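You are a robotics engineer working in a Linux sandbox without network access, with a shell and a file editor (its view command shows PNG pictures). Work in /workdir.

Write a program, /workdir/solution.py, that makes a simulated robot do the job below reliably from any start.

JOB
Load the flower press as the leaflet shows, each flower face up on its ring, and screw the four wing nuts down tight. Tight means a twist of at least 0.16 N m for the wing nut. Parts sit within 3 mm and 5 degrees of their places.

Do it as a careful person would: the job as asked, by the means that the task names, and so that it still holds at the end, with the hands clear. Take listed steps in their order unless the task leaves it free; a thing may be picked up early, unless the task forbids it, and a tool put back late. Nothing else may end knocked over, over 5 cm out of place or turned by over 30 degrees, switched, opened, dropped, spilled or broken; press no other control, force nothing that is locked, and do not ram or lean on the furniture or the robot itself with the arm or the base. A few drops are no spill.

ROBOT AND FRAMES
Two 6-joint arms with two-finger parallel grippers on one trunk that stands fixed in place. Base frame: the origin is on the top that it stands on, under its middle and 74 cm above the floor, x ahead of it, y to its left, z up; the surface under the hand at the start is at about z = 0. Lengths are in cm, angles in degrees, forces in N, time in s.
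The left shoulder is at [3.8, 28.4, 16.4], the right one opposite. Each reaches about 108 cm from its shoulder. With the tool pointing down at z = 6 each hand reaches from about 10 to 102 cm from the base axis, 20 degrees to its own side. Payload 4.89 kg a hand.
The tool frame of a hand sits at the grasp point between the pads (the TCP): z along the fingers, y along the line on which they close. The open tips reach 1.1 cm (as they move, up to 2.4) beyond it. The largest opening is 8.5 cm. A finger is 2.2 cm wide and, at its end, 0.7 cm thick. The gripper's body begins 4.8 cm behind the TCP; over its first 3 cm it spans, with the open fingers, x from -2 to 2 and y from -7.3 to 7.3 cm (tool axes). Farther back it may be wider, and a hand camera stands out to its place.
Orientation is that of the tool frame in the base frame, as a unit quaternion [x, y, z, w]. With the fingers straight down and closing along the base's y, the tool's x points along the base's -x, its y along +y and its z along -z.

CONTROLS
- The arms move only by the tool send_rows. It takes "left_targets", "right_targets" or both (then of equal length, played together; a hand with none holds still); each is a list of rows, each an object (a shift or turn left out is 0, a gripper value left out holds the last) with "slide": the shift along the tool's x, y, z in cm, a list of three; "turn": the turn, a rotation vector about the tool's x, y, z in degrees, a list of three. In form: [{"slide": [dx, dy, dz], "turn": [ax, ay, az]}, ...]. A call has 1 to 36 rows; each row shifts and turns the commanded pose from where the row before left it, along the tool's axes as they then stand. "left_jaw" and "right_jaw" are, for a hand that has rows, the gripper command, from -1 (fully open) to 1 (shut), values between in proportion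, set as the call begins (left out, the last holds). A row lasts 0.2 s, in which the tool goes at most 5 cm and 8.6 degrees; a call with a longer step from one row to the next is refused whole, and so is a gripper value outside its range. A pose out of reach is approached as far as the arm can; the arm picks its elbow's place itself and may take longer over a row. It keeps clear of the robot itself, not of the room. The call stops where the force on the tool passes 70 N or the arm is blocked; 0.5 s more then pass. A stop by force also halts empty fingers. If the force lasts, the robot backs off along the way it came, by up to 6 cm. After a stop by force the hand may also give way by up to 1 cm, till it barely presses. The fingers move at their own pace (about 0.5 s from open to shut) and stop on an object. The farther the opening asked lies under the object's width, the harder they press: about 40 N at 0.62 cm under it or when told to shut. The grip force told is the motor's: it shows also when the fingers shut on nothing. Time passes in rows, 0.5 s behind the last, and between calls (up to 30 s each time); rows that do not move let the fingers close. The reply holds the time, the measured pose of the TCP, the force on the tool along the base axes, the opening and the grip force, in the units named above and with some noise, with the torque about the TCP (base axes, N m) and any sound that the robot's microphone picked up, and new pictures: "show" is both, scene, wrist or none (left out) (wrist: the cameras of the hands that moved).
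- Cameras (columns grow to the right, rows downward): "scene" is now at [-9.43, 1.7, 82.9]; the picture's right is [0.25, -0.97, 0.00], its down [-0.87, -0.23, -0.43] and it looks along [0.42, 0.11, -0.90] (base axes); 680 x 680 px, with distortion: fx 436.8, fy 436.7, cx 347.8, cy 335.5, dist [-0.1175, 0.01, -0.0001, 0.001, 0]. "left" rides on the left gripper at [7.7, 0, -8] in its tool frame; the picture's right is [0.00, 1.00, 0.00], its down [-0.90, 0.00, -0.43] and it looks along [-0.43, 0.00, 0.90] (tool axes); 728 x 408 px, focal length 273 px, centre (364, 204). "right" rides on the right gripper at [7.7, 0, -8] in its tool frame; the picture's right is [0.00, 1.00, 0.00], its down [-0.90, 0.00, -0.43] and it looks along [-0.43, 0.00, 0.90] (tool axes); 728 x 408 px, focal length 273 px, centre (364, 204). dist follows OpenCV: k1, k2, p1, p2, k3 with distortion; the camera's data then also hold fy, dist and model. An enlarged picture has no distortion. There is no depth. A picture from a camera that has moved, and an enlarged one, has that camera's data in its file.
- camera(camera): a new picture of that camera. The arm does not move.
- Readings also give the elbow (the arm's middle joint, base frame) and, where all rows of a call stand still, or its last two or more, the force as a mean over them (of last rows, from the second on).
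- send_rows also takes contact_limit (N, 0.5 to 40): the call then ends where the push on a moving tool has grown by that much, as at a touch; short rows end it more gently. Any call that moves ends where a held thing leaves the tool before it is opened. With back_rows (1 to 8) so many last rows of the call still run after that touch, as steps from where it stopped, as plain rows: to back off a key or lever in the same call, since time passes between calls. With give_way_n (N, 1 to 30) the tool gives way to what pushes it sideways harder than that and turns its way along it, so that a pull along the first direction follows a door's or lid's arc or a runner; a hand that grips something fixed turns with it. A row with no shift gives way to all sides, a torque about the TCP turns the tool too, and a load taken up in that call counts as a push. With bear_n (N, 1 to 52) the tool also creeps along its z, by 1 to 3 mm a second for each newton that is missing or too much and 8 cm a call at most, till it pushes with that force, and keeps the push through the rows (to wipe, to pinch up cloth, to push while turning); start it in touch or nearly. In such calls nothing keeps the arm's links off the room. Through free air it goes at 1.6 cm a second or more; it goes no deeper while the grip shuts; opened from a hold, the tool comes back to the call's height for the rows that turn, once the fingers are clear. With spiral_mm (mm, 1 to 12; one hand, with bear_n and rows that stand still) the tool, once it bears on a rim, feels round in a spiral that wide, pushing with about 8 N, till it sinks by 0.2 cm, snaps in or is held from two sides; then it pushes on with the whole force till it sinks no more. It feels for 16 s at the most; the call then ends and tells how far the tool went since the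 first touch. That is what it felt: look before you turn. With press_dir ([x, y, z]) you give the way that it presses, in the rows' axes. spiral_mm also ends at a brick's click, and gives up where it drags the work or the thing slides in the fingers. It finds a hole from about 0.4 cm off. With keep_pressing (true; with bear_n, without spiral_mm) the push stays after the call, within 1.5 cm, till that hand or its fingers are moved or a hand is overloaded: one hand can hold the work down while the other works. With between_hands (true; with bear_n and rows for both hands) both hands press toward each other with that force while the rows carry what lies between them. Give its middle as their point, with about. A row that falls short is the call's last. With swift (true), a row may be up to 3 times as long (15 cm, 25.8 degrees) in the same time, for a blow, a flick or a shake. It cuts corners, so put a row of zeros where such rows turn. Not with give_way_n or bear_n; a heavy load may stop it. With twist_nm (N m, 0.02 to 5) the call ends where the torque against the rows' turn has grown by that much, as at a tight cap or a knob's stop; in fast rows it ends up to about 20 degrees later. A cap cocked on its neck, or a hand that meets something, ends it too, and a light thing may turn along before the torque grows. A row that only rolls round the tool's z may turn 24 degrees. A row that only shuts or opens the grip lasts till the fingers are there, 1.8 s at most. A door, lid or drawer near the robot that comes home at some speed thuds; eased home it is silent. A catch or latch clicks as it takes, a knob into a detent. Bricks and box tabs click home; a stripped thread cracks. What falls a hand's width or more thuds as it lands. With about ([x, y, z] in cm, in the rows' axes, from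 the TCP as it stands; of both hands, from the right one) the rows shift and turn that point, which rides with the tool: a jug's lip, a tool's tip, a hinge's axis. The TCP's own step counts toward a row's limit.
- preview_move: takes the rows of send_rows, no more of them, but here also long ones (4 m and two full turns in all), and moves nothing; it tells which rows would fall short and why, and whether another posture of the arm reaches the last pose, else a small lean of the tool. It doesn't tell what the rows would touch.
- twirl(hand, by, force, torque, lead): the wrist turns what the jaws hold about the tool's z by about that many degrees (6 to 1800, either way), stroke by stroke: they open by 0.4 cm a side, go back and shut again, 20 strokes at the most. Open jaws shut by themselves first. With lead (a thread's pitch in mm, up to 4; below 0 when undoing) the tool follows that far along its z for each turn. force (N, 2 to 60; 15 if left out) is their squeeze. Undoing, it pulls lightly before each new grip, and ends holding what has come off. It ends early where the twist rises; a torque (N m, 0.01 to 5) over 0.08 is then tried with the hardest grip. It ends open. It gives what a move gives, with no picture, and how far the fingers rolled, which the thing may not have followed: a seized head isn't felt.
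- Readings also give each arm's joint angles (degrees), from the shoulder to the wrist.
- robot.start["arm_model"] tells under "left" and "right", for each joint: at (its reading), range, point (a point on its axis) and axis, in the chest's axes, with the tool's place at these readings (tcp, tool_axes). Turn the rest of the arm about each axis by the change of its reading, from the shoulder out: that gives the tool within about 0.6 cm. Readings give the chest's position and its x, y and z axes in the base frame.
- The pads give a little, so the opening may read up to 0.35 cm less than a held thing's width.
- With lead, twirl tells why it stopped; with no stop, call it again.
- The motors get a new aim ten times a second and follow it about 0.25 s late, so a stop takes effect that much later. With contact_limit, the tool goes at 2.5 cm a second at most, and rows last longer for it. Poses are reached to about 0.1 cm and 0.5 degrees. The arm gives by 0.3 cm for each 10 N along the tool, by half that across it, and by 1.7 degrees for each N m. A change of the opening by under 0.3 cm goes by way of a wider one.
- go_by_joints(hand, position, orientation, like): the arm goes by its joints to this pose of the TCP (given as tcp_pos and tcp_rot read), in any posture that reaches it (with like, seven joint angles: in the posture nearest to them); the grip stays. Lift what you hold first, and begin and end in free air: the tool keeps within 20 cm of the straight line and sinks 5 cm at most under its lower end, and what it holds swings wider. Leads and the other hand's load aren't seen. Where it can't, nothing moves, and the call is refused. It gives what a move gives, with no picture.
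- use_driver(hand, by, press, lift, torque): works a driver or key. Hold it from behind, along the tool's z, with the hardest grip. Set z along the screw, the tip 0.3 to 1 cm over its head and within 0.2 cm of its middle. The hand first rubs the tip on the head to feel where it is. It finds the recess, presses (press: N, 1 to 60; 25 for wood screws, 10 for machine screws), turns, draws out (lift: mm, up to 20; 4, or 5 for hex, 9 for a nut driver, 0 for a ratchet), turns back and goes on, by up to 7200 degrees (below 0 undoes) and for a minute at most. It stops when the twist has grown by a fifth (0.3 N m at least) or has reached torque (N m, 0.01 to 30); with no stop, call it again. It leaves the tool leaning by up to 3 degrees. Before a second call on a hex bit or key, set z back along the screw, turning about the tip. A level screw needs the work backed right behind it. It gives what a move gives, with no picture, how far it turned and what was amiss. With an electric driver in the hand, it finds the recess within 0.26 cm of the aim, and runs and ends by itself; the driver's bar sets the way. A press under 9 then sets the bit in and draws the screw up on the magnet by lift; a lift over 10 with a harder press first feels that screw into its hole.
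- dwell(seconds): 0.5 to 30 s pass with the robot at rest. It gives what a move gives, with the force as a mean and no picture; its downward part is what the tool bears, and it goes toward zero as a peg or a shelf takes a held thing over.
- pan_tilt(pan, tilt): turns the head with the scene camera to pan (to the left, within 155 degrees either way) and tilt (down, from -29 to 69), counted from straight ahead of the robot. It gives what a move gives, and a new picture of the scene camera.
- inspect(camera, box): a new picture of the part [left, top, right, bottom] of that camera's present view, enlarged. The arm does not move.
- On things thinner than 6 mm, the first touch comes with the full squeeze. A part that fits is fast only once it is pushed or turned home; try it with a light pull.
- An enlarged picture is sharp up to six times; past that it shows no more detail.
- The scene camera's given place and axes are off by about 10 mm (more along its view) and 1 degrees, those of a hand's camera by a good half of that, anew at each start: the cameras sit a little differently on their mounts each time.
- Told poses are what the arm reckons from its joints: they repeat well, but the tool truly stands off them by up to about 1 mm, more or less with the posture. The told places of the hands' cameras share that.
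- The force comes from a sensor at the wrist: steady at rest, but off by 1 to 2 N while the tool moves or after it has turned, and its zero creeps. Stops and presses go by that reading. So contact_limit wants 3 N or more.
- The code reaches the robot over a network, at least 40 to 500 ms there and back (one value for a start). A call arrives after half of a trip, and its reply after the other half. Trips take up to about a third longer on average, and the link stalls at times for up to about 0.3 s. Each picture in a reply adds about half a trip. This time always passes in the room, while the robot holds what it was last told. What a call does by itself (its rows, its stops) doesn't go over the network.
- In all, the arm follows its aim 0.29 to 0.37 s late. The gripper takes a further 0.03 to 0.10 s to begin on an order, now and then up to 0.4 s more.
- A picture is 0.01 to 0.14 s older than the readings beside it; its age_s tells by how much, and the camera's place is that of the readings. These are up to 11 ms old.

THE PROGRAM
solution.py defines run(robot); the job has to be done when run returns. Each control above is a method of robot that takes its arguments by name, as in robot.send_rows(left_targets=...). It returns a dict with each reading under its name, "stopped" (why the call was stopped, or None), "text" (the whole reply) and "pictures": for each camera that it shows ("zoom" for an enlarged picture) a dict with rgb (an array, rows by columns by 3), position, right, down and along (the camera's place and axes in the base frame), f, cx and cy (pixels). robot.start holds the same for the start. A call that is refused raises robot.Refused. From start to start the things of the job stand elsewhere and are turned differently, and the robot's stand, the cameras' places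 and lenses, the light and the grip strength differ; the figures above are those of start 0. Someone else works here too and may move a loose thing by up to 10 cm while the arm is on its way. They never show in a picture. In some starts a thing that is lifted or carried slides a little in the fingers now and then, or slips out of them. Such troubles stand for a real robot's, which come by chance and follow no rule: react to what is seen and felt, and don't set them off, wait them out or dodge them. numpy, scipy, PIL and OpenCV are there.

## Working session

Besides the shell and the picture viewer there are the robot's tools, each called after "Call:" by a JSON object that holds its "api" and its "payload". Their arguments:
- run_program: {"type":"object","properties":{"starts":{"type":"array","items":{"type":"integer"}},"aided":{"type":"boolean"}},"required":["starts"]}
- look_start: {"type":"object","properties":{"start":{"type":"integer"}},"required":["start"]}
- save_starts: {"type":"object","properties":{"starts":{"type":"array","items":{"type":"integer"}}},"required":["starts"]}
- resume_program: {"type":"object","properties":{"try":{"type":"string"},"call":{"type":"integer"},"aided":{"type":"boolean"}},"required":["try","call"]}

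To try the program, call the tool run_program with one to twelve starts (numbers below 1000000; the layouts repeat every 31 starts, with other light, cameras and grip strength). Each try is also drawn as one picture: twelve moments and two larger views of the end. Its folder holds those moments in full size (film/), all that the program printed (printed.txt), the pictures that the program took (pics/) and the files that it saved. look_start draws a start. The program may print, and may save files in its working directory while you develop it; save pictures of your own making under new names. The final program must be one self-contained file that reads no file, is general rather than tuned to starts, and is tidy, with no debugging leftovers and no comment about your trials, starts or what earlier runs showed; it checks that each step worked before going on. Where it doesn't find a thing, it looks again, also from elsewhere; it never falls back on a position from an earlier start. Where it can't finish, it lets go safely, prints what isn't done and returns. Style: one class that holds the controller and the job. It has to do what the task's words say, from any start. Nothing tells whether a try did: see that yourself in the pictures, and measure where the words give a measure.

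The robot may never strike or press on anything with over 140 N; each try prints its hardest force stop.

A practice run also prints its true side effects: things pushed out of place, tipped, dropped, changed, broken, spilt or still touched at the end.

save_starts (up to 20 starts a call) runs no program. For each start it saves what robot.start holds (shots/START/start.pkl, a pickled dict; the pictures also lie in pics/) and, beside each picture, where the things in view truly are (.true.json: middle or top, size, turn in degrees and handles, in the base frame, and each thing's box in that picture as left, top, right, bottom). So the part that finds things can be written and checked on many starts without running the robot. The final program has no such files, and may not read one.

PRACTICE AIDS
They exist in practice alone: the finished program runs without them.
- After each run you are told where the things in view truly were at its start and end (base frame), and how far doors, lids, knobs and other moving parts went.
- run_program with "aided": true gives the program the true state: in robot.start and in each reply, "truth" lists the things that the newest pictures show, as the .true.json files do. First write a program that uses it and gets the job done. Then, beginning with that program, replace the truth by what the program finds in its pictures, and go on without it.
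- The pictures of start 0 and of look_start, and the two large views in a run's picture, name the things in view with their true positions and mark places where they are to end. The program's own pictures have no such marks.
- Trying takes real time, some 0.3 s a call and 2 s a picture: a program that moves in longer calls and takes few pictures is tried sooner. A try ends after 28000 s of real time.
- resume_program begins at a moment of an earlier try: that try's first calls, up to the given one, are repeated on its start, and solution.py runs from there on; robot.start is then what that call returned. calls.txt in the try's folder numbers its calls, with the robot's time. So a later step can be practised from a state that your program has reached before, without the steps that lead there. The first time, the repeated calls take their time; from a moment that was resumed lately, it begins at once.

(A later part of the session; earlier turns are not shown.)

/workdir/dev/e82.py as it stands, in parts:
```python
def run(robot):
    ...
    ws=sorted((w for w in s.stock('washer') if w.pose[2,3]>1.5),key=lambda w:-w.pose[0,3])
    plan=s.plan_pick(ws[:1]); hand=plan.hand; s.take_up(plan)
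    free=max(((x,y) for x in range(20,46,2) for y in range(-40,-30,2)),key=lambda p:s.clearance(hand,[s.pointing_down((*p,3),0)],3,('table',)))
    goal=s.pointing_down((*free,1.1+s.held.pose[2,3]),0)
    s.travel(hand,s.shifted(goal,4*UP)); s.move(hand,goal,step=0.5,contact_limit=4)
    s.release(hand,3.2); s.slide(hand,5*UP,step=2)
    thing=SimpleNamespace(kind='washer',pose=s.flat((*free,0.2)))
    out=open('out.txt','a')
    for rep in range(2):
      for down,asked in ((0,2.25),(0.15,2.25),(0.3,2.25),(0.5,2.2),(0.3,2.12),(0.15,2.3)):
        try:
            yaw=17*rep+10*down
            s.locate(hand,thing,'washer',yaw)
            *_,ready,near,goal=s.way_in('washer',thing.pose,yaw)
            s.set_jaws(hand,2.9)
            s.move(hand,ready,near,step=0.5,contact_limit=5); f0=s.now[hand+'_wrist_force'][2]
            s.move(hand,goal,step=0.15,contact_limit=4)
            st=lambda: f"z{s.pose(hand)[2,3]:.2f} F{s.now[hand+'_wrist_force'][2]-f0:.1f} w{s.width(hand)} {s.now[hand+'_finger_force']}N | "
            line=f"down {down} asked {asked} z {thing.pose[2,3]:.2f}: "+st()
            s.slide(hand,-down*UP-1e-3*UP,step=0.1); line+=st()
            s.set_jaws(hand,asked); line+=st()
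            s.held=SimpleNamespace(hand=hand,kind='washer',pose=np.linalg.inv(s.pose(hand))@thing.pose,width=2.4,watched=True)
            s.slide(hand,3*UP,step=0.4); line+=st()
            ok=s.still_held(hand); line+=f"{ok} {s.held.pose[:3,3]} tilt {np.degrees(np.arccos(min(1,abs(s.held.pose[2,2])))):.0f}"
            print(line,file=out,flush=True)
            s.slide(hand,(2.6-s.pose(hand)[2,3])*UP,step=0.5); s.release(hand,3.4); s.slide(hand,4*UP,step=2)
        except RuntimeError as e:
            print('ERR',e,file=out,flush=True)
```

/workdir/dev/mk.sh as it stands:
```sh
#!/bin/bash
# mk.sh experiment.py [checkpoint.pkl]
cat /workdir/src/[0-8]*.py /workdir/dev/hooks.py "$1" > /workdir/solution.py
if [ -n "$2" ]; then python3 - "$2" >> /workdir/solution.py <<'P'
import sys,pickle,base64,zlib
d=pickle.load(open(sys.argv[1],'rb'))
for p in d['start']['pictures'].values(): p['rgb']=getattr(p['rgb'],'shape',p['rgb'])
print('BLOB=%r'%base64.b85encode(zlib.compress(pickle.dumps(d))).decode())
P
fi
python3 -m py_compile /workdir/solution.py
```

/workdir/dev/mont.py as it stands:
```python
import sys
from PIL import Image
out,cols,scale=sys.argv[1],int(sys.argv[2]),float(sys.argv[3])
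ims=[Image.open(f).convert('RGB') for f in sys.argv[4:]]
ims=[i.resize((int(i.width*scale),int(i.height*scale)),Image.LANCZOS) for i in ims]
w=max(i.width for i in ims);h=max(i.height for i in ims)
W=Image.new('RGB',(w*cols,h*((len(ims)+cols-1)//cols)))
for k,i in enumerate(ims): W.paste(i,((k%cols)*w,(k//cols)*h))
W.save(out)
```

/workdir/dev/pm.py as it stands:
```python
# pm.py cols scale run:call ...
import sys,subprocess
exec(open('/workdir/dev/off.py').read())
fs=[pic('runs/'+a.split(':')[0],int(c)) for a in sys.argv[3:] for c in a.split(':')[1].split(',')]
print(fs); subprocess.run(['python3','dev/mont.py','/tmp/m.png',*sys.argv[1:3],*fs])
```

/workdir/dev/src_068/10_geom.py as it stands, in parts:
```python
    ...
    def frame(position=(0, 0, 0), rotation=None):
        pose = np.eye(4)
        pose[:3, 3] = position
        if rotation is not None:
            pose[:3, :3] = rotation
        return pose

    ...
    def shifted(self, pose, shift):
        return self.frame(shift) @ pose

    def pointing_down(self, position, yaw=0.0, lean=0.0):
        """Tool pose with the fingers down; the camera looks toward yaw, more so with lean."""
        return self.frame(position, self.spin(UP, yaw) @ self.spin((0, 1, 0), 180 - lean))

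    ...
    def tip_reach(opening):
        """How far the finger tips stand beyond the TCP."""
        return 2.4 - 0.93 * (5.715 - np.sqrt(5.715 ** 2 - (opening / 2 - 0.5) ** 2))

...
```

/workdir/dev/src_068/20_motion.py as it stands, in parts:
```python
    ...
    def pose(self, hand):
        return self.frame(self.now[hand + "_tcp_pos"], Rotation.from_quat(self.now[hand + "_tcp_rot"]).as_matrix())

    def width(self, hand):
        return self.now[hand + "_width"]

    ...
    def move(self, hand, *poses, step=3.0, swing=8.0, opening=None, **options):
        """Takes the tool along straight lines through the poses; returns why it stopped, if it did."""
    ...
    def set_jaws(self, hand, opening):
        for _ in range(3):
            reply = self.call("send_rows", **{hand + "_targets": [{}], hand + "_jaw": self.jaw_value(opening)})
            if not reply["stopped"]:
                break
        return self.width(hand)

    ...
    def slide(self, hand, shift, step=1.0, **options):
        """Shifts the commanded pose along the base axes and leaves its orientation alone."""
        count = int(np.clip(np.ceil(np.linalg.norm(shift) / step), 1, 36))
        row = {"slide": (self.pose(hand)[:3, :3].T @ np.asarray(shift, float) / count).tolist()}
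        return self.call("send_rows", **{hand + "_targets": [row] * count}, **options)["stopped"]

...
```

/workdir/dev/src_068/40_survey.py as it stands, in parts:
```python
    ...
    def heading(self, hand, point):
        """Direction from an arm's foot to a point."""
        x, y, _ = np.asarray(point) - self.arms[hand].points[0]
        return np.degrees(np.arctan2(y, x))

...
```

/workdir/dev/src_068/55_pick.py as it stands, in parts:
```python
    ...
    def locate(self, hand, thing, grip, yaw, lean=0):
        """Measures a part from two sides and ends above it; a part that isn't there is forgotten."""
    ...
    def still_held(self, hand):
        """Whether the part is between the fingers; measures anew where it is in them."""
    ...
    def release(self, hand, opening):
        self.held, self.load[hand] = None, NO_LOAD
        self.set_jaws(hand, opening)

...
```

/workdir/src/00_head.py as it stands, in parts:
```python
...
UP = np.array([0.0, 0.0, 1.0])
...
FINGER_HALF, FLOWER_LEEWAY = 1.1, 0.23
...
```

```bash
cd /workdir && grep -vE "preview|brass|sight|stroke" runs/066_start22/log.txt | awk '/checkpoint s7/{f=1} f' | cut -c1-170 | head -90; grep -l "locate washer.* \(0\.[0-9]*\|1\.0[0-9]*\|0\.9[0-9]*\) *\]" runs/*/log.txt | tr '\n' ' '
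```

```text
[564s #469] checkpoint s7
[567s #473] bolts [np.float64(0.73), np.float64(0.73), np.float64(0.72), np.float64(0.7)]
[571s #476] pick washer right [ 40.05 -22.12   2.  ] washer -0.359 0 1.5 0
[577s #482] locate washer [ 40.03 -22.19   2.  ] miss 0.043
[586s #488] gripped right [40.04, -22.17, 3.53] F [0.8, -0.5, 0.7] T [0.07, 0.12, 0.0] w 2.36 3.0 
[587s #490] in hand washer 0.75 [-0.48  0.01 -0.14 -0.16  5.13 -2.46]
[587s #490] held at [0.47 0.01 1.69] 0.457
[591s #494] tip 0.862 [0.   0.02 0.  ]
[595s #496] SETBACK the washer has slipped out
[604s #507] bolts [np.float64(0.71), np.float64(0.72), np.float64(0.72), np.float64(0.68)]
[604s #508] pick washer right [ 35.05 -22.09   2.  ] washer -0.359 0 1.5 0
[610s #514] locate washer [ 35.09 -21.92   1.95] miss 0.024
[620s #520] gripped right [35.1, -21.9, 3.46] F [-0.3, -0.4, -0.8] T [0.07, -0.06, -0.02] w 2.36 4.2 
[621s #522] in hand washer 0.875 [-0.01  0.02 -0.    0.95 -0.93  0.  ]
[621s #522] held at [-0.02  0.    1.5 ] -0.028
[626s #526] tip 0.862 [0.   0.02 0.  ]
[629s #529] in hand washer 0.986 [-0.06 -0.02  0.   -0.12  0.55  0.  ]
[629s #529] held at [0.   0.   1.48] 0.024
[635s #533] threaded washer 0.673
[640s #539] bolts [np.float64(0.01), np.float64(0.72), np.float64(0.71), np.float64(0.69)]
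[640s #540] pick washer right [ 30.06 -22.07   2.  ] washer -0.359 0 1.5 0
[646s #546] locate washer [ 30.07 -22.02   2.03] miss 0.021
[655s #552] gripped right [30.03, -22.08, 3.61] F [-0.3, 0.3, -0.4] T [-0.04, -0.04, -0.02] w 2.4 23.4 
[657s #554] in hand washer 0.958 [ 0.   -0.07  0.    0.09  0.05 -0.  ]
[657s #554] held at [-0.07  0.01  1.57] -0.023
[661s #558] in hand washer 0.167 [ -0.21  -0.02  -0.12  25.62 -36.61   0.2 ]
[661s #558] SETBACK the right hand did not get to [27. 14. 19.]: stopped in row 13 (right hand): the held thing left the tool; the commanded pose is now the measured one
[661s #559] in hand washer 0.153 [ -0.17  -0.01  -0.07  26.18 -35.5    0.33]
[670s #570] bolts [np.float64(0.01), np.float64(0.73), np.float64(0.71), np.float64(0.68)]
[670s #570] stray washer [27.27 12.52  6.3 ]
[670s #571] pick washer right [27.27 12.52  6.3 ] washer 0 0 0.704 0
[676s #577] locate washer [27.24 12.53  6.18] miss 0.003
[686s #584] gripped right [27.22, 12.59, 8.42] F [0.1, -0.3, 0.6] T [0.06, 0.06, 0.0] w 2.4 2.3 
[688s #586] in hand washer 0.986 [ 0.01  0.05 -0.   -0.15 -0.48 -0.  ]
[688s #586] held at [-0.04  0.    2.23] -0.018
[691s #590] tip 0.895 [-0.03  0.03  0.  ]
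[694s #592] SETBACK the washer has slipped out
[703s #603] bolts [np.float64(0.01), np.float64(0.72), np.float64(0.72), np.float64(0.68)]
[703s #603] stray washer [25.14  9.36  6.3 ]
[703s #604] pick washer right [25.14  9.36  6.3 ] washer 60 0 1.351 0
[707s #610] locate washer [25.07  9.37  6.26] miss 0.016
[721s #621] gripped right [25.06, 9.36, 8.47] F [0.1, 0.4, -0.1] T [-0.04, 0.03, -0.02] w 2.28 3.4 
[723s #623] in hand washer 0.917 [-0.02 -0.02 -0.   -0.67 -0.18 -0.  ]
[723s #623] held at [-0.02  0.01  2.18] -0.002
[725s #627] tip 0.899 [-0.02  0.04  0.  ]
[729s #630] SETBACK the washer has slipped out
[738s #641] bolts [np.float64(0.01), np.float64(0.72), np.float64(0.71), np.float64(0.69)]
[738s #641] stray washer [26.64  5.96  6.3 ]
[738s #642] pick washer right [26.64  5.96  6.3 ] washer 150 0 1.325 0
[743s #648] locate washer [26.57  6.01  6.2 ] miss 0.016
[771s #667] gripped right [26.54, 6.06, 8.22] F [0.5, -1.2, 1.4] T [0.17, 0.05, -0.02] w 2.12 0.2 
[772s #669] in hand washer 0.222 [-0.09  0.26  0.03 -2.32 20.37 -1.58]
[772s #669] SETBACK the washer did not come along
[772s #670] in hand washer 0.236 [  0.08   0.13   0.   -15.96  11.07   2.26]
[783s #681] bolts [np.float64(0.01), np.float64(0.72), np.float64(0.72), np.float64(0.69)]
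[783s #681] stray washer [26.6   6.06  6.3 ]
[783s #682] pick washer right [26.6   6.06  6.3 ] washer 330 0 1.22 0
[790s #688] locate washer [26.54  6.02  6.18] miss 0.035
[818s #707] gripped right [26.54, 6.0, 8.27] F [-0.6, 0.2, 1.9] T [-0.04, -0.01, 0.01] w 2.08 0.0 
[820s #708] SETBACK the washer did not come along
[830s #719] bolts [np.float64(0.01), np.float64(0.71), np.float64(0.72), np.float64(0.69)]
[830s #719] stray washer [26.52  6.1   6.3 ]
[830s #720] pick washer right [26.52  6.1   6.3 ] washer 0 0 0.907 0
[836s #726] locate washer [26.48  6.08  6.2 ] miss 0.001
[865s #745] gripped right [26.48, 6.07, 8.14] F [-1.1, 0.4, 0.8] T [-0.04, -0.08, -0.03] w 2.08 0.5 
[866s #746] Traceback (most recent call last):
  File "solution.py", line 1815, in work
    steps[0][1]()
    ~~~~~~~~~~~^^
  File "solution.py", line 1795, in fill
    self.require(any(self.attempt(put_next) for _ in range(4 + TRIES)), "the parts do not stay in their places")
                 ~~~^^^^^^^^^^^^^^^^^^^^^^^^^^^^^^^^^^^^^^^^^^^^^^^^^^
  File "solution.py", line 1795, in <genexpr>
    self.require(any(self.attempt(put_next) for _ in range(4 + TRIES)), "the parts do not stay in their places")
                     ~~~~~~~~~~~~^^^^^^^^^^
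  File "solution.py", line 1785, in attempt
    return step(*arguments)
  File "solution.py", line 1792, in put_next
    put(empty[0])
    ~~~^^^^^^^^^^
  File "solution.py", line 1649, in lay_washer
    hand = self.pick("washer")
  File "solution.py", line 1452, in pick
    self.take_up(plan)
    ~~~~~~~~~~~~^^^^^^
  File "solution.py", line 1410, in take_up
    self.require(self.still_held(hand), f"the {kind} did not come along")
    ~~~~~~~~~~~~^^^^^^^^^^^^^^^^^^^^^^^^^^^^^^^^^^^^^^^^^^^^^^^^^^^^^^^^^
  File "solution.py", line 447, in require
    raise RuntimeError(trouble)
runs/068_start16/log.txt runs/069_start16/log.txt runs/070_start16/log.txt runs/070_start22/log.txt runs/070_start25/log.txt 
```

```bash
cd /workdir && python3 - <<'EOF'
t=open('dev/e82.py').read()
a=t.index("    for rep in range(2):")
t=t[:a]+'''    for rep in range(2):
      for gap,asked,lean in ((0.02,2.25,0),(0.06,2.25,0),(0.03,2.32,0),(0.03,1.8,0),(0.03,2.25,-40),(0.09,2.25,0),(0.03,2.25,-8)):
        try:
            yaw=s.heading(hand,thing.pose[:3,3])+17*rep+100*gap
            s.locate(hand,thing,'washer',yaw)
            goal=s.pointing_down(thing.pose[:3,3]-0.5*UP,yaw,lean)@s.frame((FINGER_HALF*(lean<0)-0.1*(lean<0),0,-s.tip_reach(2.4)))
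            s.set_jaws(hand,2.8)
            s.move(hand,s.shifted(goal,4*UP)); s.move(hand,s.shifted(goal,1.0*UP),step=0.5,contact_limit=5); f0=s.now[hand+'_wrist_force'][2]
            s.move(hand,goal,step=0.15,contact_limit=4)
            st=lambda: f"z{s.pose(hand)[2,3]:.2f} F{s.now[hand+'_wrist_force'][2]-f0:.1f} w{s.width(hand)} {s.now[hand+'_finger_force']}N | "
            line=f"gap {gap} asked {asked} lean {lean} z {thing.pose[2,3]:.2f}: "+st()
            target=np.array([*goal[:2,3],s.pose(hand)[2,3]+0.04+gap])
            s.slide(hand,(0.04+gap)*UP)
            for _ in range(6):
                e=target-s.pose(hand)[:3,3]
                if abs(e[2])<0.012: break
                s.slide(hand,0.7*e)
            line+=st()
            s.set_jaws(hand,asked); line+=st()
            s.held=SimpleNamespace(hand=hand,kind='washer',pose=np.linalg.inv(s.pose(hand))@thing.pose,width=2.4,watched=True); z=s.pose(hand)[2,3]
            if s.slide(hand,3*UP,step=0.4): s.slide(hand,2.5*UP,step=0.4)
            line+=st()
            ok=s.still_held(hand); line+=f"{ok} {s.held.pose[:3,3]} tilt {np.degrees(np.arccos(min(1,abs((s.pose(hand)@s.held.pose)[2,2])))):.0f}"
            print(line,file=out,flush=True)
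            s.slide(hand,(z+0.2-s.pose(hand)[2,3])*UP,step=0.5); s.release(hand,3.4); s.slide(hand,4*UP,step=2)
        except RuntimeError as e:
            print('ERR',e,file=out,flush=True)
'''
open('dev/e83.py','w').write(t)
EOF
dev/mk.sh dev/e83.py; grep -n "def pointing_down" -A6 src/*.py
```

```text
src/10_geom.py:49:    def pointing_down(self, position, yaw=0.0, lean=0.0):
src/10_geom.py-50-        """Tool pose with the fingers down; the camera looks toward yaw, more so with lean."""
src/10_geom.py-51-        return self.frame(position, self.spin(UP, yaw) @ self.spin((0, 1, 0), 180 - lean))
src/10_geom.py-52-
src/10_geom.py-53-    def between(self, start, end, share):
src/10_geom.py-54-        turn = Rotation.from_matrix(start[:3, :3].T @ end[:3, :3]).as_rotvec()
src/10_geom.py-55-        return self.frame(start[:3, 3] + share * (end[:3, 3] - start[:3, 3]),
```

Call:
{"api": "run_program", "payload": {"starts": [16,22,25]}}

```text
start 16: the program ran to its end; ended at 429 s after 389 calls; force stops 0; side effects: none; picture: runs/071_start16/film.png
truly, at the start (base frame, cm): blotter pad middle [27.3, 30.8, 2.9], turned -87.0 degrees; blotter pad middle [25.2, 56.2, 2.9], turned -79.0 degrees; blotter pad middle [49.0, 42.3, 2.9], turned -101.0 degrees; daisy head middle [44.1, 28.7, 2.3], turned -88.0 degrees; daisy head middle [44.4, 21.5, 2.3], turned -88.0 degrees; daisy head middle [44.7, 14.3, 2.3], turned -88.0 degrees; daisy head middle [45.0, 7.1, 2.3], turned -88.0 degrees; gerbera head middle [45.3, -0.9, 2.3], turned -88.0 degrees; press top board middle [31.1, -5.7, 4.6], turned -93.0 degrees; washer middle [22.9, -20.5, 1.9], turned -88.0 degrees; washer middle [27.8, -20.3, 1.9], turned -88.0 degrees; washer middle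 [32.8, -20.2, 1.9], turned -88.0 degrees; washer middle [37.8, -20.0, 1.9], turned -88.0 degrees; wing nut middle [47.5, -33.5, 1.0], turned -109.0 degrees; wing nut middle [45.0, -22.8, 1.0], turned -72.0 degrees; wing nut middle [10.3, -23.3, 1.0], turned 151.0 degrees
truly, at the end (base frame, cm): blotter pad middle [27.3, 30.8, 2.9], turned -87.0 degrees; blotter pad middle [25.2, 56.2, 2.9], turned -79.0 degrees; blotter pad middle [49.0, 42.3, 2.9], turned -101.0 degrees; daisy head middle [44.1, 28.7, 2.3], turned -88.0 degrees; daisy head middle [44.4, 21.5, 2.3], turned -88.0 degrees; daisy head middle [44.7, 14.3, 2.3], turned -88.0 degrees; daisy head middle [45.0, 7.1, 2.3], turned -88.0 degrees; gerbera head middle [45.3, -0.9, 2.3], turned -88.0 degrees; press top board middle [31.1, -5.7, 4.6], turned -93.0 degrees; washer middle [22.9, -20.5, 1.9], turned -88.0 degrees; washer middle [27.8, -20.3, 1.9], turned -88.0 degrees; washer middle [32.8, -20.2, 1.9], turned -88.0 degrees; washer middle [31.9, -39.8, 0.1], turned -90.0 degrees; wing nut middle [47.5, -33.5, 1.0], turned -109.0 degrees; wing nut middle [45.0, -22.8, 1.0], turned -72.0 degrees; wing nut middle [10.3, -23.3, 1.0], turned 151.0 degrees

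start 22: the program ran to its end; ended at 463 s after 404 calls; force stops 0; side effects: none; picture: runs/071_start22/film.png
truly, at the start (base frame, cm): blotter pad middle [23.1, 29.0, 2.9], turned -102.0 degrees; blotter pad middle [24.4, 53.5, 2.9], turned -89.0 degrees; blotter pad middle [53.5, 39.0, 2.9], turned -73.0 degrees; daisy head middle [48.0, 17.0, 2.3], turned -102.0 degrees; daisy head middle [46.5, 10.0, 2.3], turned -102.0 degrees; daisy head middle [45.1, 2.9, 2.3], turned -102.0 degrees; daisy head middle [43.6, -4.1, 2.3], turned -102.0 degrees; gerbera head middle [42.0, -12.0, 2.3], turned -102.0 degrees; press top board middle [21.9, -4.0, 4.6], turned -124.0 degrees; washer middle [25.0, -22.2, 1.9], turned -90.0 degrees; washer middle [30.0, -22.2, 1.9], turned -90.0 degrees; washer middle [35.0, -22.2, 1.9], turned -90.0 degrees; washer middle [40.0, -22.2, 1.9], turned -90.0 degrees; wing nut middle [30.7, -29.8, 1.8], turned -156.0 degrees; wing nut middle [46.7, -24.9, 1.0], turned 157.0 degrees; wing nut middle [29.2, -38.6, 1.0], turned 55.0 degrees
truly, at the end (base frame, cm): blotter pad middle [23.1, 29.0, 2.9], turned -102.0 degrees; blotter pad middle [24.4, 53.5, 2.9], turned -89.0 degrees; blotter pad middle [53.5, 39.0, 2.9], turned -73.0 degrees; daisy head middle [48.0, 17.0, 2.3], turned -102.0 degrees; daisy head middle [46.5, 10.0, 2.3], turned -102.0 degrees; daisy head middle [45.1, 2.9, 2.3], turned -102.0 degrees; daisy head middle [43.6, -4.1, 2.3], turned -102.0 degrees; gerbera head middle [42.0, -12.0, 2.3], turned -102.0 degrees; press top board middle [21.9, -4.0, 4.6], turned -124.0 degrees; washer middle [25.0, -22.2, 1.9], turned -90.0 degrees; washer middle [30.0, -22.2, 1.9], turned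 -90.0 degrees; washer middle [35.0, -22.2, 1.9], turned -90.0 degrees; washer middle [40.1, -40.1, 0.1], turned -86.0 degrees; wing nut middle [30.7, -29.8, 1.8], turned -156.0 degrees; wing nut middle [46.7, -24.9, 1.0], turned 157.0 degrees; wing nut middle [29.2, -38.6, 1.0], turned 55.0 degrees

start 25: the program ran to its end; ended at 465 s after 402 calls; force stops 0; side effects: none; picture: runs/071_start25/film.png
truly, at the start (base frame, cm): blotter pad middle [23.6, 32.3, 2.9], turned -72.0 degrees; blotter pad middle [20.2, 53.9, 2.9], turned -101.0 degrees; blotter pad middle [50.4, 40.2, 2.9], turned -68.0 degrees; daisy head middle [40.8, 23.0, 2.3], turned -80.0 degrees; daisy head middle [42.1, 15.9, 2.3], turned -80.0 degrees; daisy head middle [43.4, 8.8, 2.3], turned -80.0 degrees; daisy head middle [44.8, 1.7, 2.3], turned -80.0 degrees; gerbera head middle [46.2, -6.1, 2.3], turned -80.0 degrees; press top board middle [18.2, -4.7, 4.6], turned -64.0 degrees; washer middle [19.9, -20.3, 1.9], turned -95.0 degrees; washer middle [24.9, -20.7, 1.9], turned -95.0 degrees; washer middle [29.9, -21.1, 1.9], turned -95.0 degrees; washer middle [34.9, -21.5, 1.9], turned -95.0 degrees; wing nut middle [42.8, -24.5, 1.0], turned -131.0 degrees; wing nut middle [9.7, -21.4, 1.0], turned -25.0 degrees; wing nut middle [23.2, -24.6, 1.8], turned 7.0 degrees
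truly, at the end (base frame, cm): blotter pad middle [23.6, 32.3, 2.9], turned -72.0 degrees; blotter pad middle [20.2, 53.9, 2.9], turned -101.0 degrees; blotter pad middle [50.4, 40.2, 2.9], turned -68.0 degrees; daisy head middle [40.8, 23.0, 2.3], turned -80.0 degrees; daisy head middle [42.1, 15.9, 2.3], turned -80.0 degrees; daisy head middle [43.4, 8.8, 2.3], turned -80.0 degrees; daisy head middle [44.8, 1.7, 2.3], turned -80.0 degrees; gerbera head middle [46.2, -6.1, 2.3], turned -80.0 degrees; press top board middle [18.2, -4.7, 4.6], turned -64.0 degrees; washer middle [19.9, -20.3, 1.9], turned -95.0 degrees; washer middle [24.9, -20.7, 1.9], turned -95.0 degrees; washer middle [29.9, -21.1, 1.9], turned -95.0 degrees; washer middle [32.0, -39.7, 0.1], turned -92.0 degrees; wing nut middle [42.8, -24.5, 1.0], turned -131.0 degrees; wing nut middle [9.7, -21.4, 1.0], turned -25.0 degrees; wing nut middle [23.2, -24.6, 1.8], turned 7.0 degrees
```

```bash
cd /workdir; for n in 16 22 25; do echo == $n; sort runs/071_start$n/out.txt; done
```

```text
== 16
gap 0.02 asked 2.25 lean 0 z 0.21: z2.37 F0.8 w2.84 0.1N | z2.45 F0.0 w2.84 0.0N | z2.50 F3.7 w2.23 0.0N | z5.38 F0.1 w2.23 0.1N | False [-0.01  0.01  2.29] tilt 0
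gap 0.02 asked 2.25 lean 0 z 0.21: z2.39 F0.7 w2.75 0.0N | z2.46 F0.1 w2.75 0.0N | z2.50 F1.9 w2.29 0.3N | z5.38 F0.1 w2.29 0.2N | False [ 0.   -0.02  2.29] tilt 0
gap 0.03 asked 1.8 lean 0 z 0.20: z2.38 F-1.0 w2.75 0.1N | z2.46 F-1.3 w2.75 0.0N | z2.62 F3.7 w1.8 0.1N | z5.44 F-1.1 w1.77 0.0N | False [0.01 0.07 2.42] tilt 0
gap 0.03 asked 1.8 lean 0 z 0.24: z2.40 F-0.2 w2.81 0.0N | z2.47 F-0.8 w2.81 0.1N | z2.61 F4.5 w1.77 0.1N | z5.38 F-1.2 w1.8 0.1N | False [0.03 0.03 2.37] tilt 0
gap 0.03 asked 2.25 lean -40 z 0.16: z2.53 F0.5 w2.75 0.0N | z2.61 F-0.2 w2.75 0.0N | z2.61 F-0.2 w2.29 0.6N | z5.57 F-0.7 w2.29 0.0N | True [-0.94 -0.04  2.43] tilt 37
gap 0.03 asked 2.25 lean -40 z 0.22: z2.53 F0.6 w2.81 0.0N | z2.61 F-0.7 w2.75 0.1N | z2.61 F-0.4 w2.29 0.5N | z5.61 F-0.7 w2.29 0.1N | True [-0.95 -0.09  2.31] tilt 38
gap 0.03 asked 2.25 lean -8 z 0.17: z2.51 F0.4 w2.75 0.0N | z2.60 F0.0 w2.75 0.0N | z2.59 F0.0 w2.29 0.1N | z5.54 F-0.3 w2.29 0.0N | False [-1.05  0.03  2.29] tilt 0
gap 0.03 asked 2.25 lean -8 z 0.19: z2.51 F0.1 w2.84 1.0N | z2.59 F-0.4 w2.84 0.1N | z2.55 F1.9 w2.32 2.3N | z5.51 F-0.4 w2.23 0.0N | False [-0.96  0.04  2.25] tilt 0
gap 0.03 asked 2.32 lean 0 z 0.21: z2.39 F0.1 w2.81 0.2N | z2.46 F0.0 w2.81 0.1N | z2.51 F1.5 w2.29 0.1N | z5.40 F-0.2 w2.29 0.0N | False [0.01 0.01 2.3 ] tilt 0
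gap 0.03 asked 2.32 lean 0 z 0.23: z2.36 F0.3 w2.75 0.0N | z2.37 F0.4 w2.75 0.0N | z2.40 F0.8 w2.35 0.0N | z5.45 F0.0 w2.35 0.1N | False [-0.   -0.03  2.17] tilt 0
gap 0.06 asked 2.25 lean 0 z 0.19: z2.38 F0.3 w2.75 0.1N | z2.49 F0.3 w2.75 0.0N | z2.52 F1.5 w2.29 0.1N | z5.46 F-0.5 w2.29 0.1N | False [-0.02  0.04  2.33] tilt 0
gap 0.06 asked 2.25 lean 0 z 0.20: z2.37 F0.4 w2.81 0.1N | z2.46 F-0.4 w2.81 0.1N | z2.46 F-0.5 w2.29 0.0N | z5.41 F-0.2 w2.29 0.1N | False [-0.02  0.03  2.26] tilt 0
gap 0.09 asked 2.25 lean 0 z 0.20: z2.36 F0.8 w2.75 0.0N | z2.49 F0.4 w2.75 0.0N | z2.48 F0.0 w2.29 0.1N | z5.45 F-0.5 w2.29 0.1N | False [ 0.08 -0.06  2.28] tilt 0
gap 0.09 asked 2.25 lean 0 z 0.24: z2.37 F-0.1 w2.81 0.1N | z2.55 F-0.4 w2.81 0.1N | z2.53 F1.7 w2.32 0.1N | z5.44 F-0.9 w2.32 0.0N | False [-0.   -0.01  2.29] tilt 0
== 22
gap 0.02 asked 2.25 lean 0 z 0.15: z2.35 F0.0 w2.84 0.1N | z2.48 F-1.3 w2.84 0.0N | z2.53 F2.3 w2.24 0.6N | z5.35 F-2.1 w2.24 0.0N | False [0.02 0.02 2.38] tilt 0
gap 0.02 asked 2.25 lean 0 z 0.16: z2.37 F0.2 w2.84 0.0N | z2.37 F-0.2 w2.81 0.0N | z2.45 F2.4 w2.24 0.7N | z5.37 F-0.8 w2.24 0.1N | False [ 0.   -0.01  2.29] tilt 0
gap 0.03 asked 1.8 lean 0 z 0.15: z2.38 F0.6 w2.84 0.1N | z2.47 F0.0 w2.84 0.1N | z2.59 F4.4 w1.8 0.1N | z5.41 F-0.2 w1.84 0.1N | False [-0.02  0.02  2.44] tilt 0
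gap 0.03 asked 1.8 lean 0 z 0.17: z2.38 F0.4 w2.84 0.0N | z2.45 F-0.6 w2.84 0.0N | z2.60 F4.4 w1.8 0.0N | z5.36 F-0.8 w1.84 0.1N | False [ 0.05 -0.01  2.43] tilt 0
gap 0.03 asked 2.25 lean -40 z 0.15: z2.53 F-0.2 w2.81 0.0N | z2.61 F-0.9 w2.81 0.0N | z2.62 F-1.0 w2.2 0.0N | z5.53 F-1.7 w2.2 0.0N | True [-1.01 -0.01  2.65] tilt 38
gap 0.03 asked 2.25 lean -40 z 0.16: z2.52 F-0.6 w2.81 0.1N | z2.62 F-1.0 w2.81 0.1N | z2.62 F-1.0 w2.24 1.1N | z5.62 F-1.5 w2.24 1.0N | True [-0.97  0.03  2.4 ] tilt 10
gap 0.03 asked 2.25 lean -8 z 0.07: z2.50 F0.1 w2.84 0.0N | z2.58 F-0.3 w2.84 0.2N | z2.63 F1.6 w2.24 0.2N | z5.58 F-1.1 w2.24 0.1N | False [-0.98 -0.05  2.45] tilt 0
gap 0.03 asked 2.25 lean -8 z 0.12: z2.48 F-0.6 w2.76 0.0N | z2.50 F-1.0 w2.76 0.1N | z2.53 F-1.3 w2.28 0.3N | z5.51 F-1.3 w2.28 0.2N | True [-0.98  0.02  2.28] tilt 1
gap 0.03 asked 2.32 lean 0 z 0.13: z2.37 F-0.1 w2.81 0.0N | z2.45 F-0.9 w2.84 0.1N | z2.45 F-1.1 w2.32 0.1N | z5.36 F-0.8 w2.32 0.1N | False [ 0.05 -0.04  2.32] tilt 0
gap 0.03 asked 2.32 lean 0 z 0.15: z2.38 F-1.4 w2.84 0.1N | z2.47 F-1.4 w2.84 0.0N | z2.47 F-1.7 w2.32 0.1N | z5.38 F-1.1 w2.32 0.0N | False [-0.02 -0.01  2.32] tilt 0
gap 0.06 asked 2.25 lean 0 z 0.18: z2.37 F0.0 w2.84 0.2N | z2.46 F-0.6 w2.84 0.0N | z2.51 F1.3 w2.24 0.7N | z5.42 F-1.2 w2.24 0.1N | False [-0.02  0.04  2.33] tilt 0
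gap 0.06 asked 2.25 lean 0 z 0.22: z2.38 F0.6 w2.84 0.0N | z2.48 F-0.4 w2.84 0.1N | z2.53 F1.4 w2.24 0.2N | z5.40 F-0.5 w2.24 0.0N | False [-0.    0.03  2.31] tilt 0
gap 0.09 asked 2.25 lean 0 z 0.15: z2.37 F0.9 w2.84 0.1N | z2.57 F0.0 w2.84 0.1N | z2.55 F0.5 w2.24 0.0N | z5.45 F0.1 w2.24 0.1N | False [-0.    0.01  2.4 ] tilt 0
gap 0.09 asked 2.25 lean 0 z 0.16: z2.38 F0.9 w2.81 0.0N | z2.50 F0.6 w2.81 0.0N | z2.54 F1.6 w2.2 0.2N | z5.40 F0.4 w2.2 0.1N | False [0.06 0.01 2.38] tilt 0
== 25
gap 0.02 asked 2.25 lean 0 z 0.16: z2.37 F0.4 w2.83 0.1N | z2.45 F-0.5 w2.83 0.2N | z2.53 F2.4 w2.24 0.2N | z5.45 F-0.7 w2.24 0.2N | False [-0.05 -0.01  2.37] tilt 0
gap 0.02 asked 2.25 lean 0 z 0.23: z2.38 F-0.1 w2.76 0.1N | z2.48 F-0.4 w2.76 0.1N | z2.52 F1.8 w2.29 0.0N | z5.41 F-0.7 w2.29 0.0N | False [0.   0.03 2.29] tilt 0
gap 0.03 asked 1.8 lean 0 z 0.09: z2.39 F0.5 w2.76 0.0N | z2.47 F-0.5 w2.76 0.1N | z2.60 F4.0 w1.77 0.1N | z5.40 F-0.8 w1.77 0.0N | False [ 0.06 -0.1   2.51] tilt 0
gap 0.03 asked 1.8 lean 0 z 0.17: z2.37 F0.6 w2.81 0.0N | z2.51 F0.0 w2.81 0.2N | z2.60 F4.9 w1.79 0.1N | z5.38 F-0.4 w1.79 0.2N | False [0.04 0.09 2.43] tilt 0
gap 0.03 asked 2.25 lean -40 z 0.17: z2.55 F0.4 w2.81 0.1N | z2.63 F-0.6 w2.81 0.0N | z2.63 F-0.7 w2.31 0.2N | z5.64 F-0.9 w2.31 0.1N | True [-0.95  0.01  2.36] tilt 1
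gap 0.03 asked 2.25 lean -40 z 0.20: z2.57 F0.4 w2.76 0.2N | z2.65 F-0.8 w2.76 0.0N | z2.66 F-0.6 w2.29 0.1N | z5.68 F-1.0 w2.29 0.0N | True [-1.    0.01  2.33] tilt 37
gap 0.03 asked 2.25 lean -8 z 0.18: z2.52 F0.1 w2.81 0.0N | z2.60 F-0.4 w2.81 0.0N | z2.58 F-0.4 w2.29 0.1N | z5.57 F-0.7 w2.29 0.0N | False [-0.91  0.05  2.3 ] tilt 0
gap 0.03 asked 2.25 lean -8 z 0.19: z2.52 F0.4 w2.81 0.2N | z2.58 F-0.7 w2.76 0.0N | z2.60 F0.1 w2.29 0.3N | z5.56 F-0.6 w2.29 0.1N | False [-0.95  0.01  2.29] tilt 0
gap 0.03 asked 2.32 lean 0 z 0.15: z2.37 F0.7 w2.83 0.1N | z2.49 F0.1 w2.83 0.1N | z2.43 F0.9 w2.37 0.4N | z5.35 F-0.4 w2.31 0.1N | False [ 0.01 -0.01  2.28] tilt 0
gap 0.03 asked 2.32 lean 0 z 0.18: z2.38 F0.3 w2.81 0.1N | z2.50 F-0.7 w2.81 0.1N | z2.52 F0.0 w2.29 0.3N | z5.49 F-1.1 w2.29 0.0N | False [0.02 0.01 2.34] tilt 0
gap 0.06 asked 2.25 lean 0 z 0.08: z2.37 F1.1 w2.83 0.1N | z2.47 F-0.3 w2.83 0.1N | z2.53 F2.3 w2.24 0.1N | z5.43 F-0.5 w2.24 0.1N | False [0.03 0.02 2.45] tilt 0
gap 0.06 asked 2.25 lean 0 z 0.12: z2.40 F0.5 w2.76 0.1N | z2.49 F-0.4 w2.76 0.0N | z2.52 F1.0 w2.29 0.0N | z5.43 F-0.3 w2.29 0.1N | False [0.05 0.03 2.4 ] tilt 0
gap 0.09 asked 2.25 lean 0 z 0.14: z2.38 F-0.4 w2.81 0.1N | z2.51 F-1.0 w2.81 0.1N | z2.50 F-1.0 w2.29 0.1N | z5.51 F-1.2 w2.29 0.1N | False [-0.02  0.02  2.36] tilt 0
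gap 0.09 asked 2.25 lean 0 z 0.14: z2.38 F0.1 w2.76 0.1N | z2.55 F-0.6 w2.81 0.1N | z2.55 F2.0 w2.29 0.5N | z5.48 F-0.8 w2.29 0.0N | False [-0.03 -0.04  2.41] tilt 0
```

```bash
cd /workdir && for d in runs/0{5[2-9],6[0-6]}_*; do [ -f $d/log.txt ] || continue; n=$(grep -c "pick washer" $d/log.txt); [ $n -gt 0 ] || continue; echo "$(basename $d) picks=$n $(grep -E 'SETBACK' $d/log.txt | sed 's/.*SETBACK //' | cut -c1-70 | sed 's/did not get to.*: stopped.*/LEFT/' | sort | uniq -c | tr '\n' ';' | tr -s ' ' | cut -c1-260)"; done
```

```text
052_start1 picks=4  1 a nut is not where it was; 3 no hand has room to grip a nut; 1 the left hand has no clear way to [ 16. -38. 7.];
052_start10 picks=4  1 the fingers do not get down to a nut;
052_start12 picks=4  5 a nut is not where it was;
052_start13 picks=4 
052_start15 picks=4  1 the left hand has no clear way to [ 29. -31. 7.]; 2 the top board does not go over the bolts; 5 the wrist does not turn;
052_start3 picks=4 
052_start5 picks=4 
052_start9 picks=4 
054_start1 picks=4  1 a nut is not where it was; 2 the nut did not come along; 2 the way to a nut is blocked;
057_start100 picks=4  1 the gerbera did not come along; 1 the hand is stopped while it turns a nut;
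057_start12 picks=4 
057_start132 picks=4 
057_start15 picks=4 
057_start33 picks=4 
057_start37 picks=4  1 a nut is not where it was;
057_start42 picks=4  1 the right hand has no clear way to [ 36. -45. 40.]; 4 there is no room to look at the press;
057_start45 picks=4  1 the fingers do not get down to a nut; 1 the head camera does not see the held pad;
057_start62 picks=4  1 a nut is not where it was;
057_start66 picks=4 
058_start107 picks=4 
058_start34 picks=4 
058_start35 picks=4 
058_start40 picks=5  1 the fingers do not get down to a washer; 1 the nut did not come along;
058_start41 picks=4  1 a nut is not where it was; 2 the fingers do not get down to a nut;
058_start42 picks=4  1 the fingers do not get down to a nut; 4 there is no room to look at the press;
058_start44 picks=4  1 a nut is not where it was; 1 the fingers do not get down to a nut;
058_start63 picks=4  1 the fingers do not get down to a nut;
058_start64 picks=4  1 a nut is not where it was; 1 the fingers do not get down to a nut;
058_start73 picks=4  1 the fingers do not get down to a nut; 4 there is no room to look at the press;
058_start93 picks=4 
060_start104 picks=6  8 a nut is not where it was; 1 the gerbera has slipped out; 1 the head camera does not see the held pad; 1 the nut has slipped out; 1 the washer did not come along;
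060_start135 picks=6  1 the washer did not come along;
060_start36 picks=12  5 the washer did not come along; 2 the washer does not go over its bolt;
060_start42 picks=6  3 no hand has room to grip a washer; 1 the washer did not come along; 1 the washer has slipped out;
060_start65 picks=4  1 a nut is not where it was;
060_start67 picks=4  1 a nut is not where it was;
060_start71 picks=4 
060_start72 picks=4  1 the way to a nut is blocked;
060_start75 picks=4 
060_start94 picks=4  1 a nut is not where it was; 1 the right hand has no clear way to [ 36. -45. 40.];
061_start10 picks=1 
063_start10 picks=1 
065_start36 picks=15 
065_start40 picks=15 
065_start41 picks=15 
065_start42 picks=15 
066_start16 picks=4 
066_start17 picks=4 
066_start19 picks=4  5 a nut is not where it was;
066_start21 picks=4  5 a nut is not where it was;
066_start22 picks=8  1 the right hand LEFT; 2 the washer did not come along; 3 the washer has slipped out;
066_start23 picks=4  1 a nut is not where it was; 4 no hand has room to grip a nut; 1 the right hand has no room at the place for a nut;
066_start24 picks=4  1 the daisy did not come along;
066_start25 picks=4 
```

```bash
cd /workdir && for d in runs/06[5689]_* runs/07*; do awk '/pick washer/{p=1} /pick (nut|daisy|gerbera|board)/{p=0} p&&/gripped/{printf "%s ", $NF}' $d/log.txt; done | tr ' ' '\n' | sort -n | awk '{printf "%s ", $1}'; echo; awk '{k=substr($1,2)+0} k>=548 && k<=558' runs/066_start22/text.txt | cut -c1-330
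```

```text
0.0 0.0 0.0 0.0 0.0 0.0 0.0 0.1 0.1 0.1 0.1 0.1 0.2 0.5 1.0 1.5 1.6 1.7 1.9 2.0 2.2 2.3 2.3 2.3 2.3 2.3 2.3 2.4 2.5 2.6 2.6 2.7 2.7 2.8 2.8 2.8 2.8 2.8 2.9 2.9 2.9 3.0 3.0 3.0 3.0 3.1 3.1 3.1 3.2 3.3 3.4 3.4 3.4 3.4 3.4 3.6 3.6 3.7 3.7 3.8 3.8 3.9 4.0 4.1 4.2 4.2 4.2 4.3 4.3 4.5 4.6 4.6 4.8 4.8 5.0 5.2 5.3 5.3 5.3 5.6 5.7 5.7 5.8 5.9 6.1 6.3 6.3 6.9 6.9 7.0 7.1 7.6 9.4 9.6 9.7 9.7 10.1 10.1 10.2 10.3 12.0 12.7 13.5 13.9 14.3 14.4 14.7 15.6 15.9 16.7 20.1 20.2 20.3 20.4 20.5 20.5 20.6 20.7 23.0 23.4 23.5 
#548 send_rows {'right_targets': 1, 'right_jaw': 0.2705882352941177} r=[30.08, -22.12, 7.93] j=[14.5, -16.1, 0.0, 145.9, 129.6, 90.4, 15.0] w=3.08 F=[-0.7, -1.5, 1.2] left_mean force: [0.65, -0.8, -0.86] | right_mean force: [-0.41, -1.62, 1.04] | right joints allow a turn about the tool's z of: [160.0, -190.0]
#549 send_rows {'right_targets': 9, 'contact_limit': 5} r=[30.08, -21.96, 4.48] j=[14.4, -10.3, 0.0, 149.3, 139.4, 89.9, 14.8] w=3.08 F=[0.3, 0.2, -0.3] right joints allow a turn about the tool's z of: [160.0, -190.0]
#550 send_rows {'right_targets': 7, 'contact_limit': 4} r=[30.12, -22.08, 3.59] j=[14.1, -8.3, 0.0, 149.7, 141.3, 89.9, 14.1] w=3.08 F=[-0.8, 0.1, 0.0] right joints allow a turn about the tool's z of: [160.0, -190.0]
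#551 send_rows {'right_targets': 1, 'right_jaw': 0.39294117647058824} r=[30.02, -22.08, 3.6] j=[14.1, -8.5, 0.0, 149.9, 141.3, 89.9, 14.1] w=2.56 F=[-0.5, 0.7, 0.2] left_mean force: [0.59, -0.84, -0.68] | right_mean force: [-0.63, 0.43, 0.07] | right joints allow a turn about the tool's z of: [160.0, -190.0]
#552 send_rows {'right_targets': 1, 'right_jaw': 0.47058823529411764} r=[30.03, -22.08, 3.61] j=[14.1, -8.5, 0.0, 149.9, 141.3, 89.9, 14.1] w=2.4 F=[-0.3, 0.3, -0.4] left_mean force: [0.6, -0.86, -0.72] | right_mean force: [-0.44, 0.52, -0.08] | right joints allow a turn about the tool's z of: [160.0, -190.0]
#553 send_rows {'right_targets': 4} r=[30.03, -22.06, 7.59] j=[14.1, -15.6, 0.0, 146.1, 130.0, 89.9, 14.1] w=2.36 F=[-0.3, -0.2, -0.8] right joints allow a turn about the tool's z of: [160.0, -190.0]
#554 inspect {'camera': 'right', 'box': [255, 217, 461, 332]} 3.53 times; it has an f, cx and cy of its own
#555 preview_move {'right_targets': 17} r=None j=None w=None F=None every row is in reach
#556 preview_move {'right_targets': 15} r=None j=None w=None F=None every row is in reach
#557 send_rows {'right_targets': 13} r=[27.2, 13.01, 18.53] j=[56.0, 15.3, 0.0, 96.6, 111.6, 90.6, -11.6] w=2.28 F=[0.5, 1.5, -1.2] right joints allow a turn about the tool's z of: [180.0, -160.0] | heard: thud | stopped in row 13 (right hand): the held thing left the tool; the commanded pose is now the measured one
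#558 inspect {'camera': 'right', 'box': [254, 218, 460, 333]} 3.53 times; it has an f, cx and cy of its own
```

```bash
cd /workdir && awk '{k=substr($1,2)+0} (k>=579 && k<=585) || (k>=612 && k<=622)' runs/066_start22/text.txt | sed 's/left_mean force.*| right_mean/mean/; s/right joints allow.*\]//' | cut -c1-250; grep "board short\|locate nut" runs/066_start22/log.txt | head; grep -n "pick washer left \[ 32" -A4 runs/068_start16/log.txt | grep -v preview | head -0; python3 dev/pm.py 3 0.6 066_start22:577,586,610,623 070_start16:130,134 2>&1 | tail -1
```

```text
#579 send_rows {'right_targets': 1, 'right_jaw': 0.2705882352941177} r=[27.23, 12.55, 12.22] j=[55.5, 18.4, 0.0, 102.7, 121.1, 90.0, 55.6] w=3.08 F=[0.0, 0.0, -0.1] mean force: [-0.21, 0.16, 0.12] | 
#580 send_rows {'right_targets': 9, 'contact_limit': 5} r=[27.22, 12.56, 8.63] j=[55.5, 21.3, 0.0, 105.0, 126.2, 90.0, 55.6] w=3.08 F=[0.0, 0.0, -0.1] 
#581 send_rows {'right_targets': 7, 'contact_limit': 4} r=[27.25, 12.58, 8.36] j=[55.5, 21.5, 0.0, 105.1, 126.6, 90.1, 55.6] w=3.08 F=[0.0, -0.5, 1.2]  | stopped in row 5 (right hand): the force on the tool changed by as much as was asked; the comman
#582 send_rows {'right_targets': 1} r=[27.24, 12.58, 8.37] j=[55.5, 21.5, 0.0, 105.1, 126.6, 90.0, 55.6] w=3.08 F=[-0.3, -0.7, 0.9] 
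#583 send_rows {'right_targets': 1, 'right_jaw': 0.39294117647058824} r=[27.22, 12.59, 8.41] j=[55.5, 21.4, 0.0, 105.1, 126.5, 90.0, 55.6] w=2.6 F=[-0.2, -0.6, 0.2] mean force: [-0.2, -0.61, 1.25] | 
#584 send_rows {'right_targets': 1, 'right_jaw': 0.47058823529411764} r=[27.22, 12.59, 8.42] j=[55.5, 21.4, 0.0, 105.1, 126.5, 90.0, 55.6] w=2.4 F=[0.1, -0.3, 0.6] mean force: [0.06, -0.41, 0.34] | 
#585 send_rows {'right_targets': 4} r=[27.23, 12.56, 12.43] j=[55.5, 18.2, 0.0, 102.7, 121.1, 90.0, 55.6] w=2.4 F=[0.6, -0.7, -0.5] 
#612 send_rows {'right_targets': 1, 'right_jaw': 0.2705882352941177} r=[25.14, 9.43, 12.31] j=[55.5, 13.9, 0.0, 108.6, 122.4, 90.2, -4.4] w=3.08 F=[0.5, 1.0, -1.3] mean force: [0.47, 0.94, -1.01] | 
#613 send_rows {'right_targets': 9, 'contact_limit': 5} r=[25.09, 9.36, 8.68] j=[55.4, 16.7, 0.0, 111.6, 128.5, 89.8, -4.6] w=3.08 F=[0.3, 0.1, 0.2] 
#614 send_rows {'right_targets': 7, 'contact_limit': 4} r=[25.07, 9.33, 8.35] j=[55.4, 17.0, 0.0, 111.7, 128.9, 89.8, -4.5] w=3.08 F=[-0.5, -0.5, 0.7]  | stopped in row 5 (right hand): the force on the tool changed by as much as was asked; the comman
#615 send_rows {'right_targets': 1} r=[25.06, 9.34, 8.45] j=[55.4, 16.9, 0.0, 111.7, 128.8, 89.8, -4.6] w=3.08 F=[-0.5, 0.0, -0.5] 
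#616 send_rows {'right_targets': 1, 'right_jaw': 0.39294117647058824} r=[25.05, 9.35, 8.45] j=[55.6, 17.1, 0.0, 111.3, 128.2, 90.2, -4.4] w=2.6 F=[-0.2, -0.5, -0.1] mean force: [-0.31, -0.21, -0.28] | 
#617 send_rows {'right_targets': 1, 'right_jaw': 0.47058823529411764} r=[25.06, 9.35, 8.45] j=[55.6, 17.1, 0.0, 111.3, 128.3, 90.2, -4.4] w=2.28 F=[0.0, 0.0, -0.4] mean force: [-0.09, -0.12, -0.44] | 
#618 send_rows {'right_targets': 1, 'right_jaw': 0.3999999999999999} r=[25.06, 9.35, 8.45] j=[55.6, 17.1, 0.0, 111.3, 128.3, 90.2, -4.4] w=2.6 F=[0.0, -0.3, -0.6] mean force: [-0.06, -0.05, -0.5] | 
#619 send_rows {'right_targets': 1, 'right_jaw': 0.4776470588235293} r=[25.06, 9.35, 8.45] j=[55.5, 17.1, 0.0, 111.3, 128.3, 90.1, -4.4] w=2.28 F=[0.1, -0.1, -0.4] mean force: [-0.06, -0.15, -0.48] | 
#620 send_rows {'right_targets': 1, 'right_jaw': 0.4070588235294118} r=[25.06, 9.35, 8.45] j=[55.6, 17.1, 0.0, 111.3, 128.3, 90.2, -4.4] w=2.56 F=[-0.1, 0.0, -0.3] mean force: [-0.1, -0.07, -0.47] | 
#621 send_rows {'right_targets': 1, 'right_jaw': 0.4847058823529412} r=[25.06, 9.36, 8.47] j=[55.5, 17.1, 0.0, 111.3, 128.2, 90.2, -4.4] w=2.28 F=[0.1, 0.4, -0.1] mean force: [0.0, 0.19, 0.0] | 
#622 send_rows {'right_targets': 4} r=[25.02, 9.32, 12.41] j=[55.6, 13.7, 0.0, 108.8, 122.4, 90.2, -4.4] w=2.28 F=[-0.3, 0.0, -0.4] 
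[561s #467] board short 0.074
['runs/066_start22/pics/624_zoom.png', 'runs/066_start22/pics/633_zoom.png', 'runs/066_start22/pics/658_zoom.png', 'runs/066_start22/pics/671_zoom.png', 'runs/070_start16/pics/147_zoom.png', 'runs/070_start16/pics/155_zoom.png']
```

View /tmp/m.png

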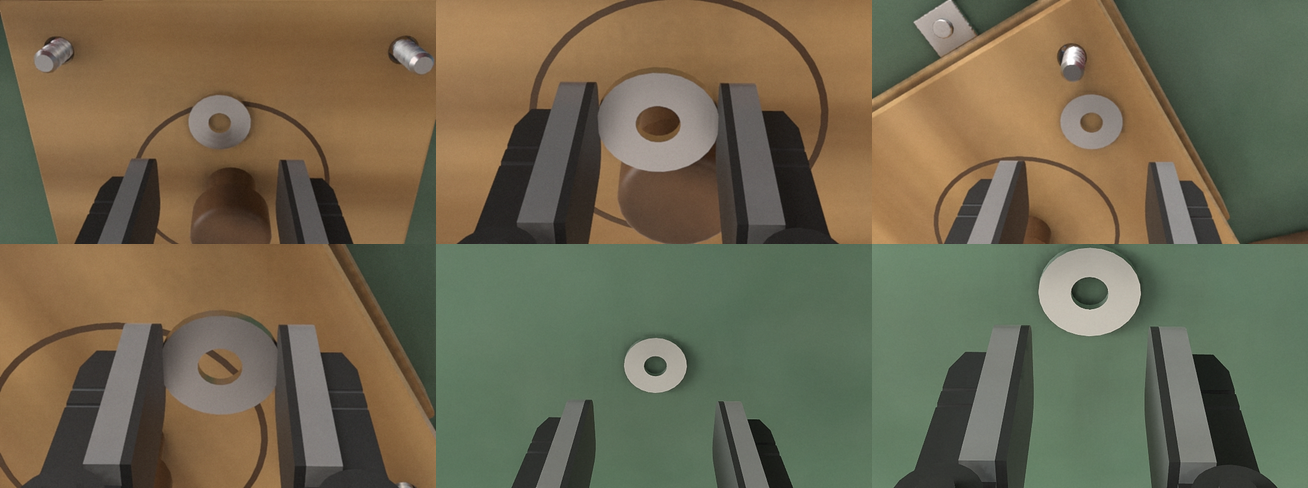

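```bash
cd /workdir && cat dev/full.py; dev/mk.sh dev/full.py; cp -r src dev/src_072
```

```text
(no output)
```

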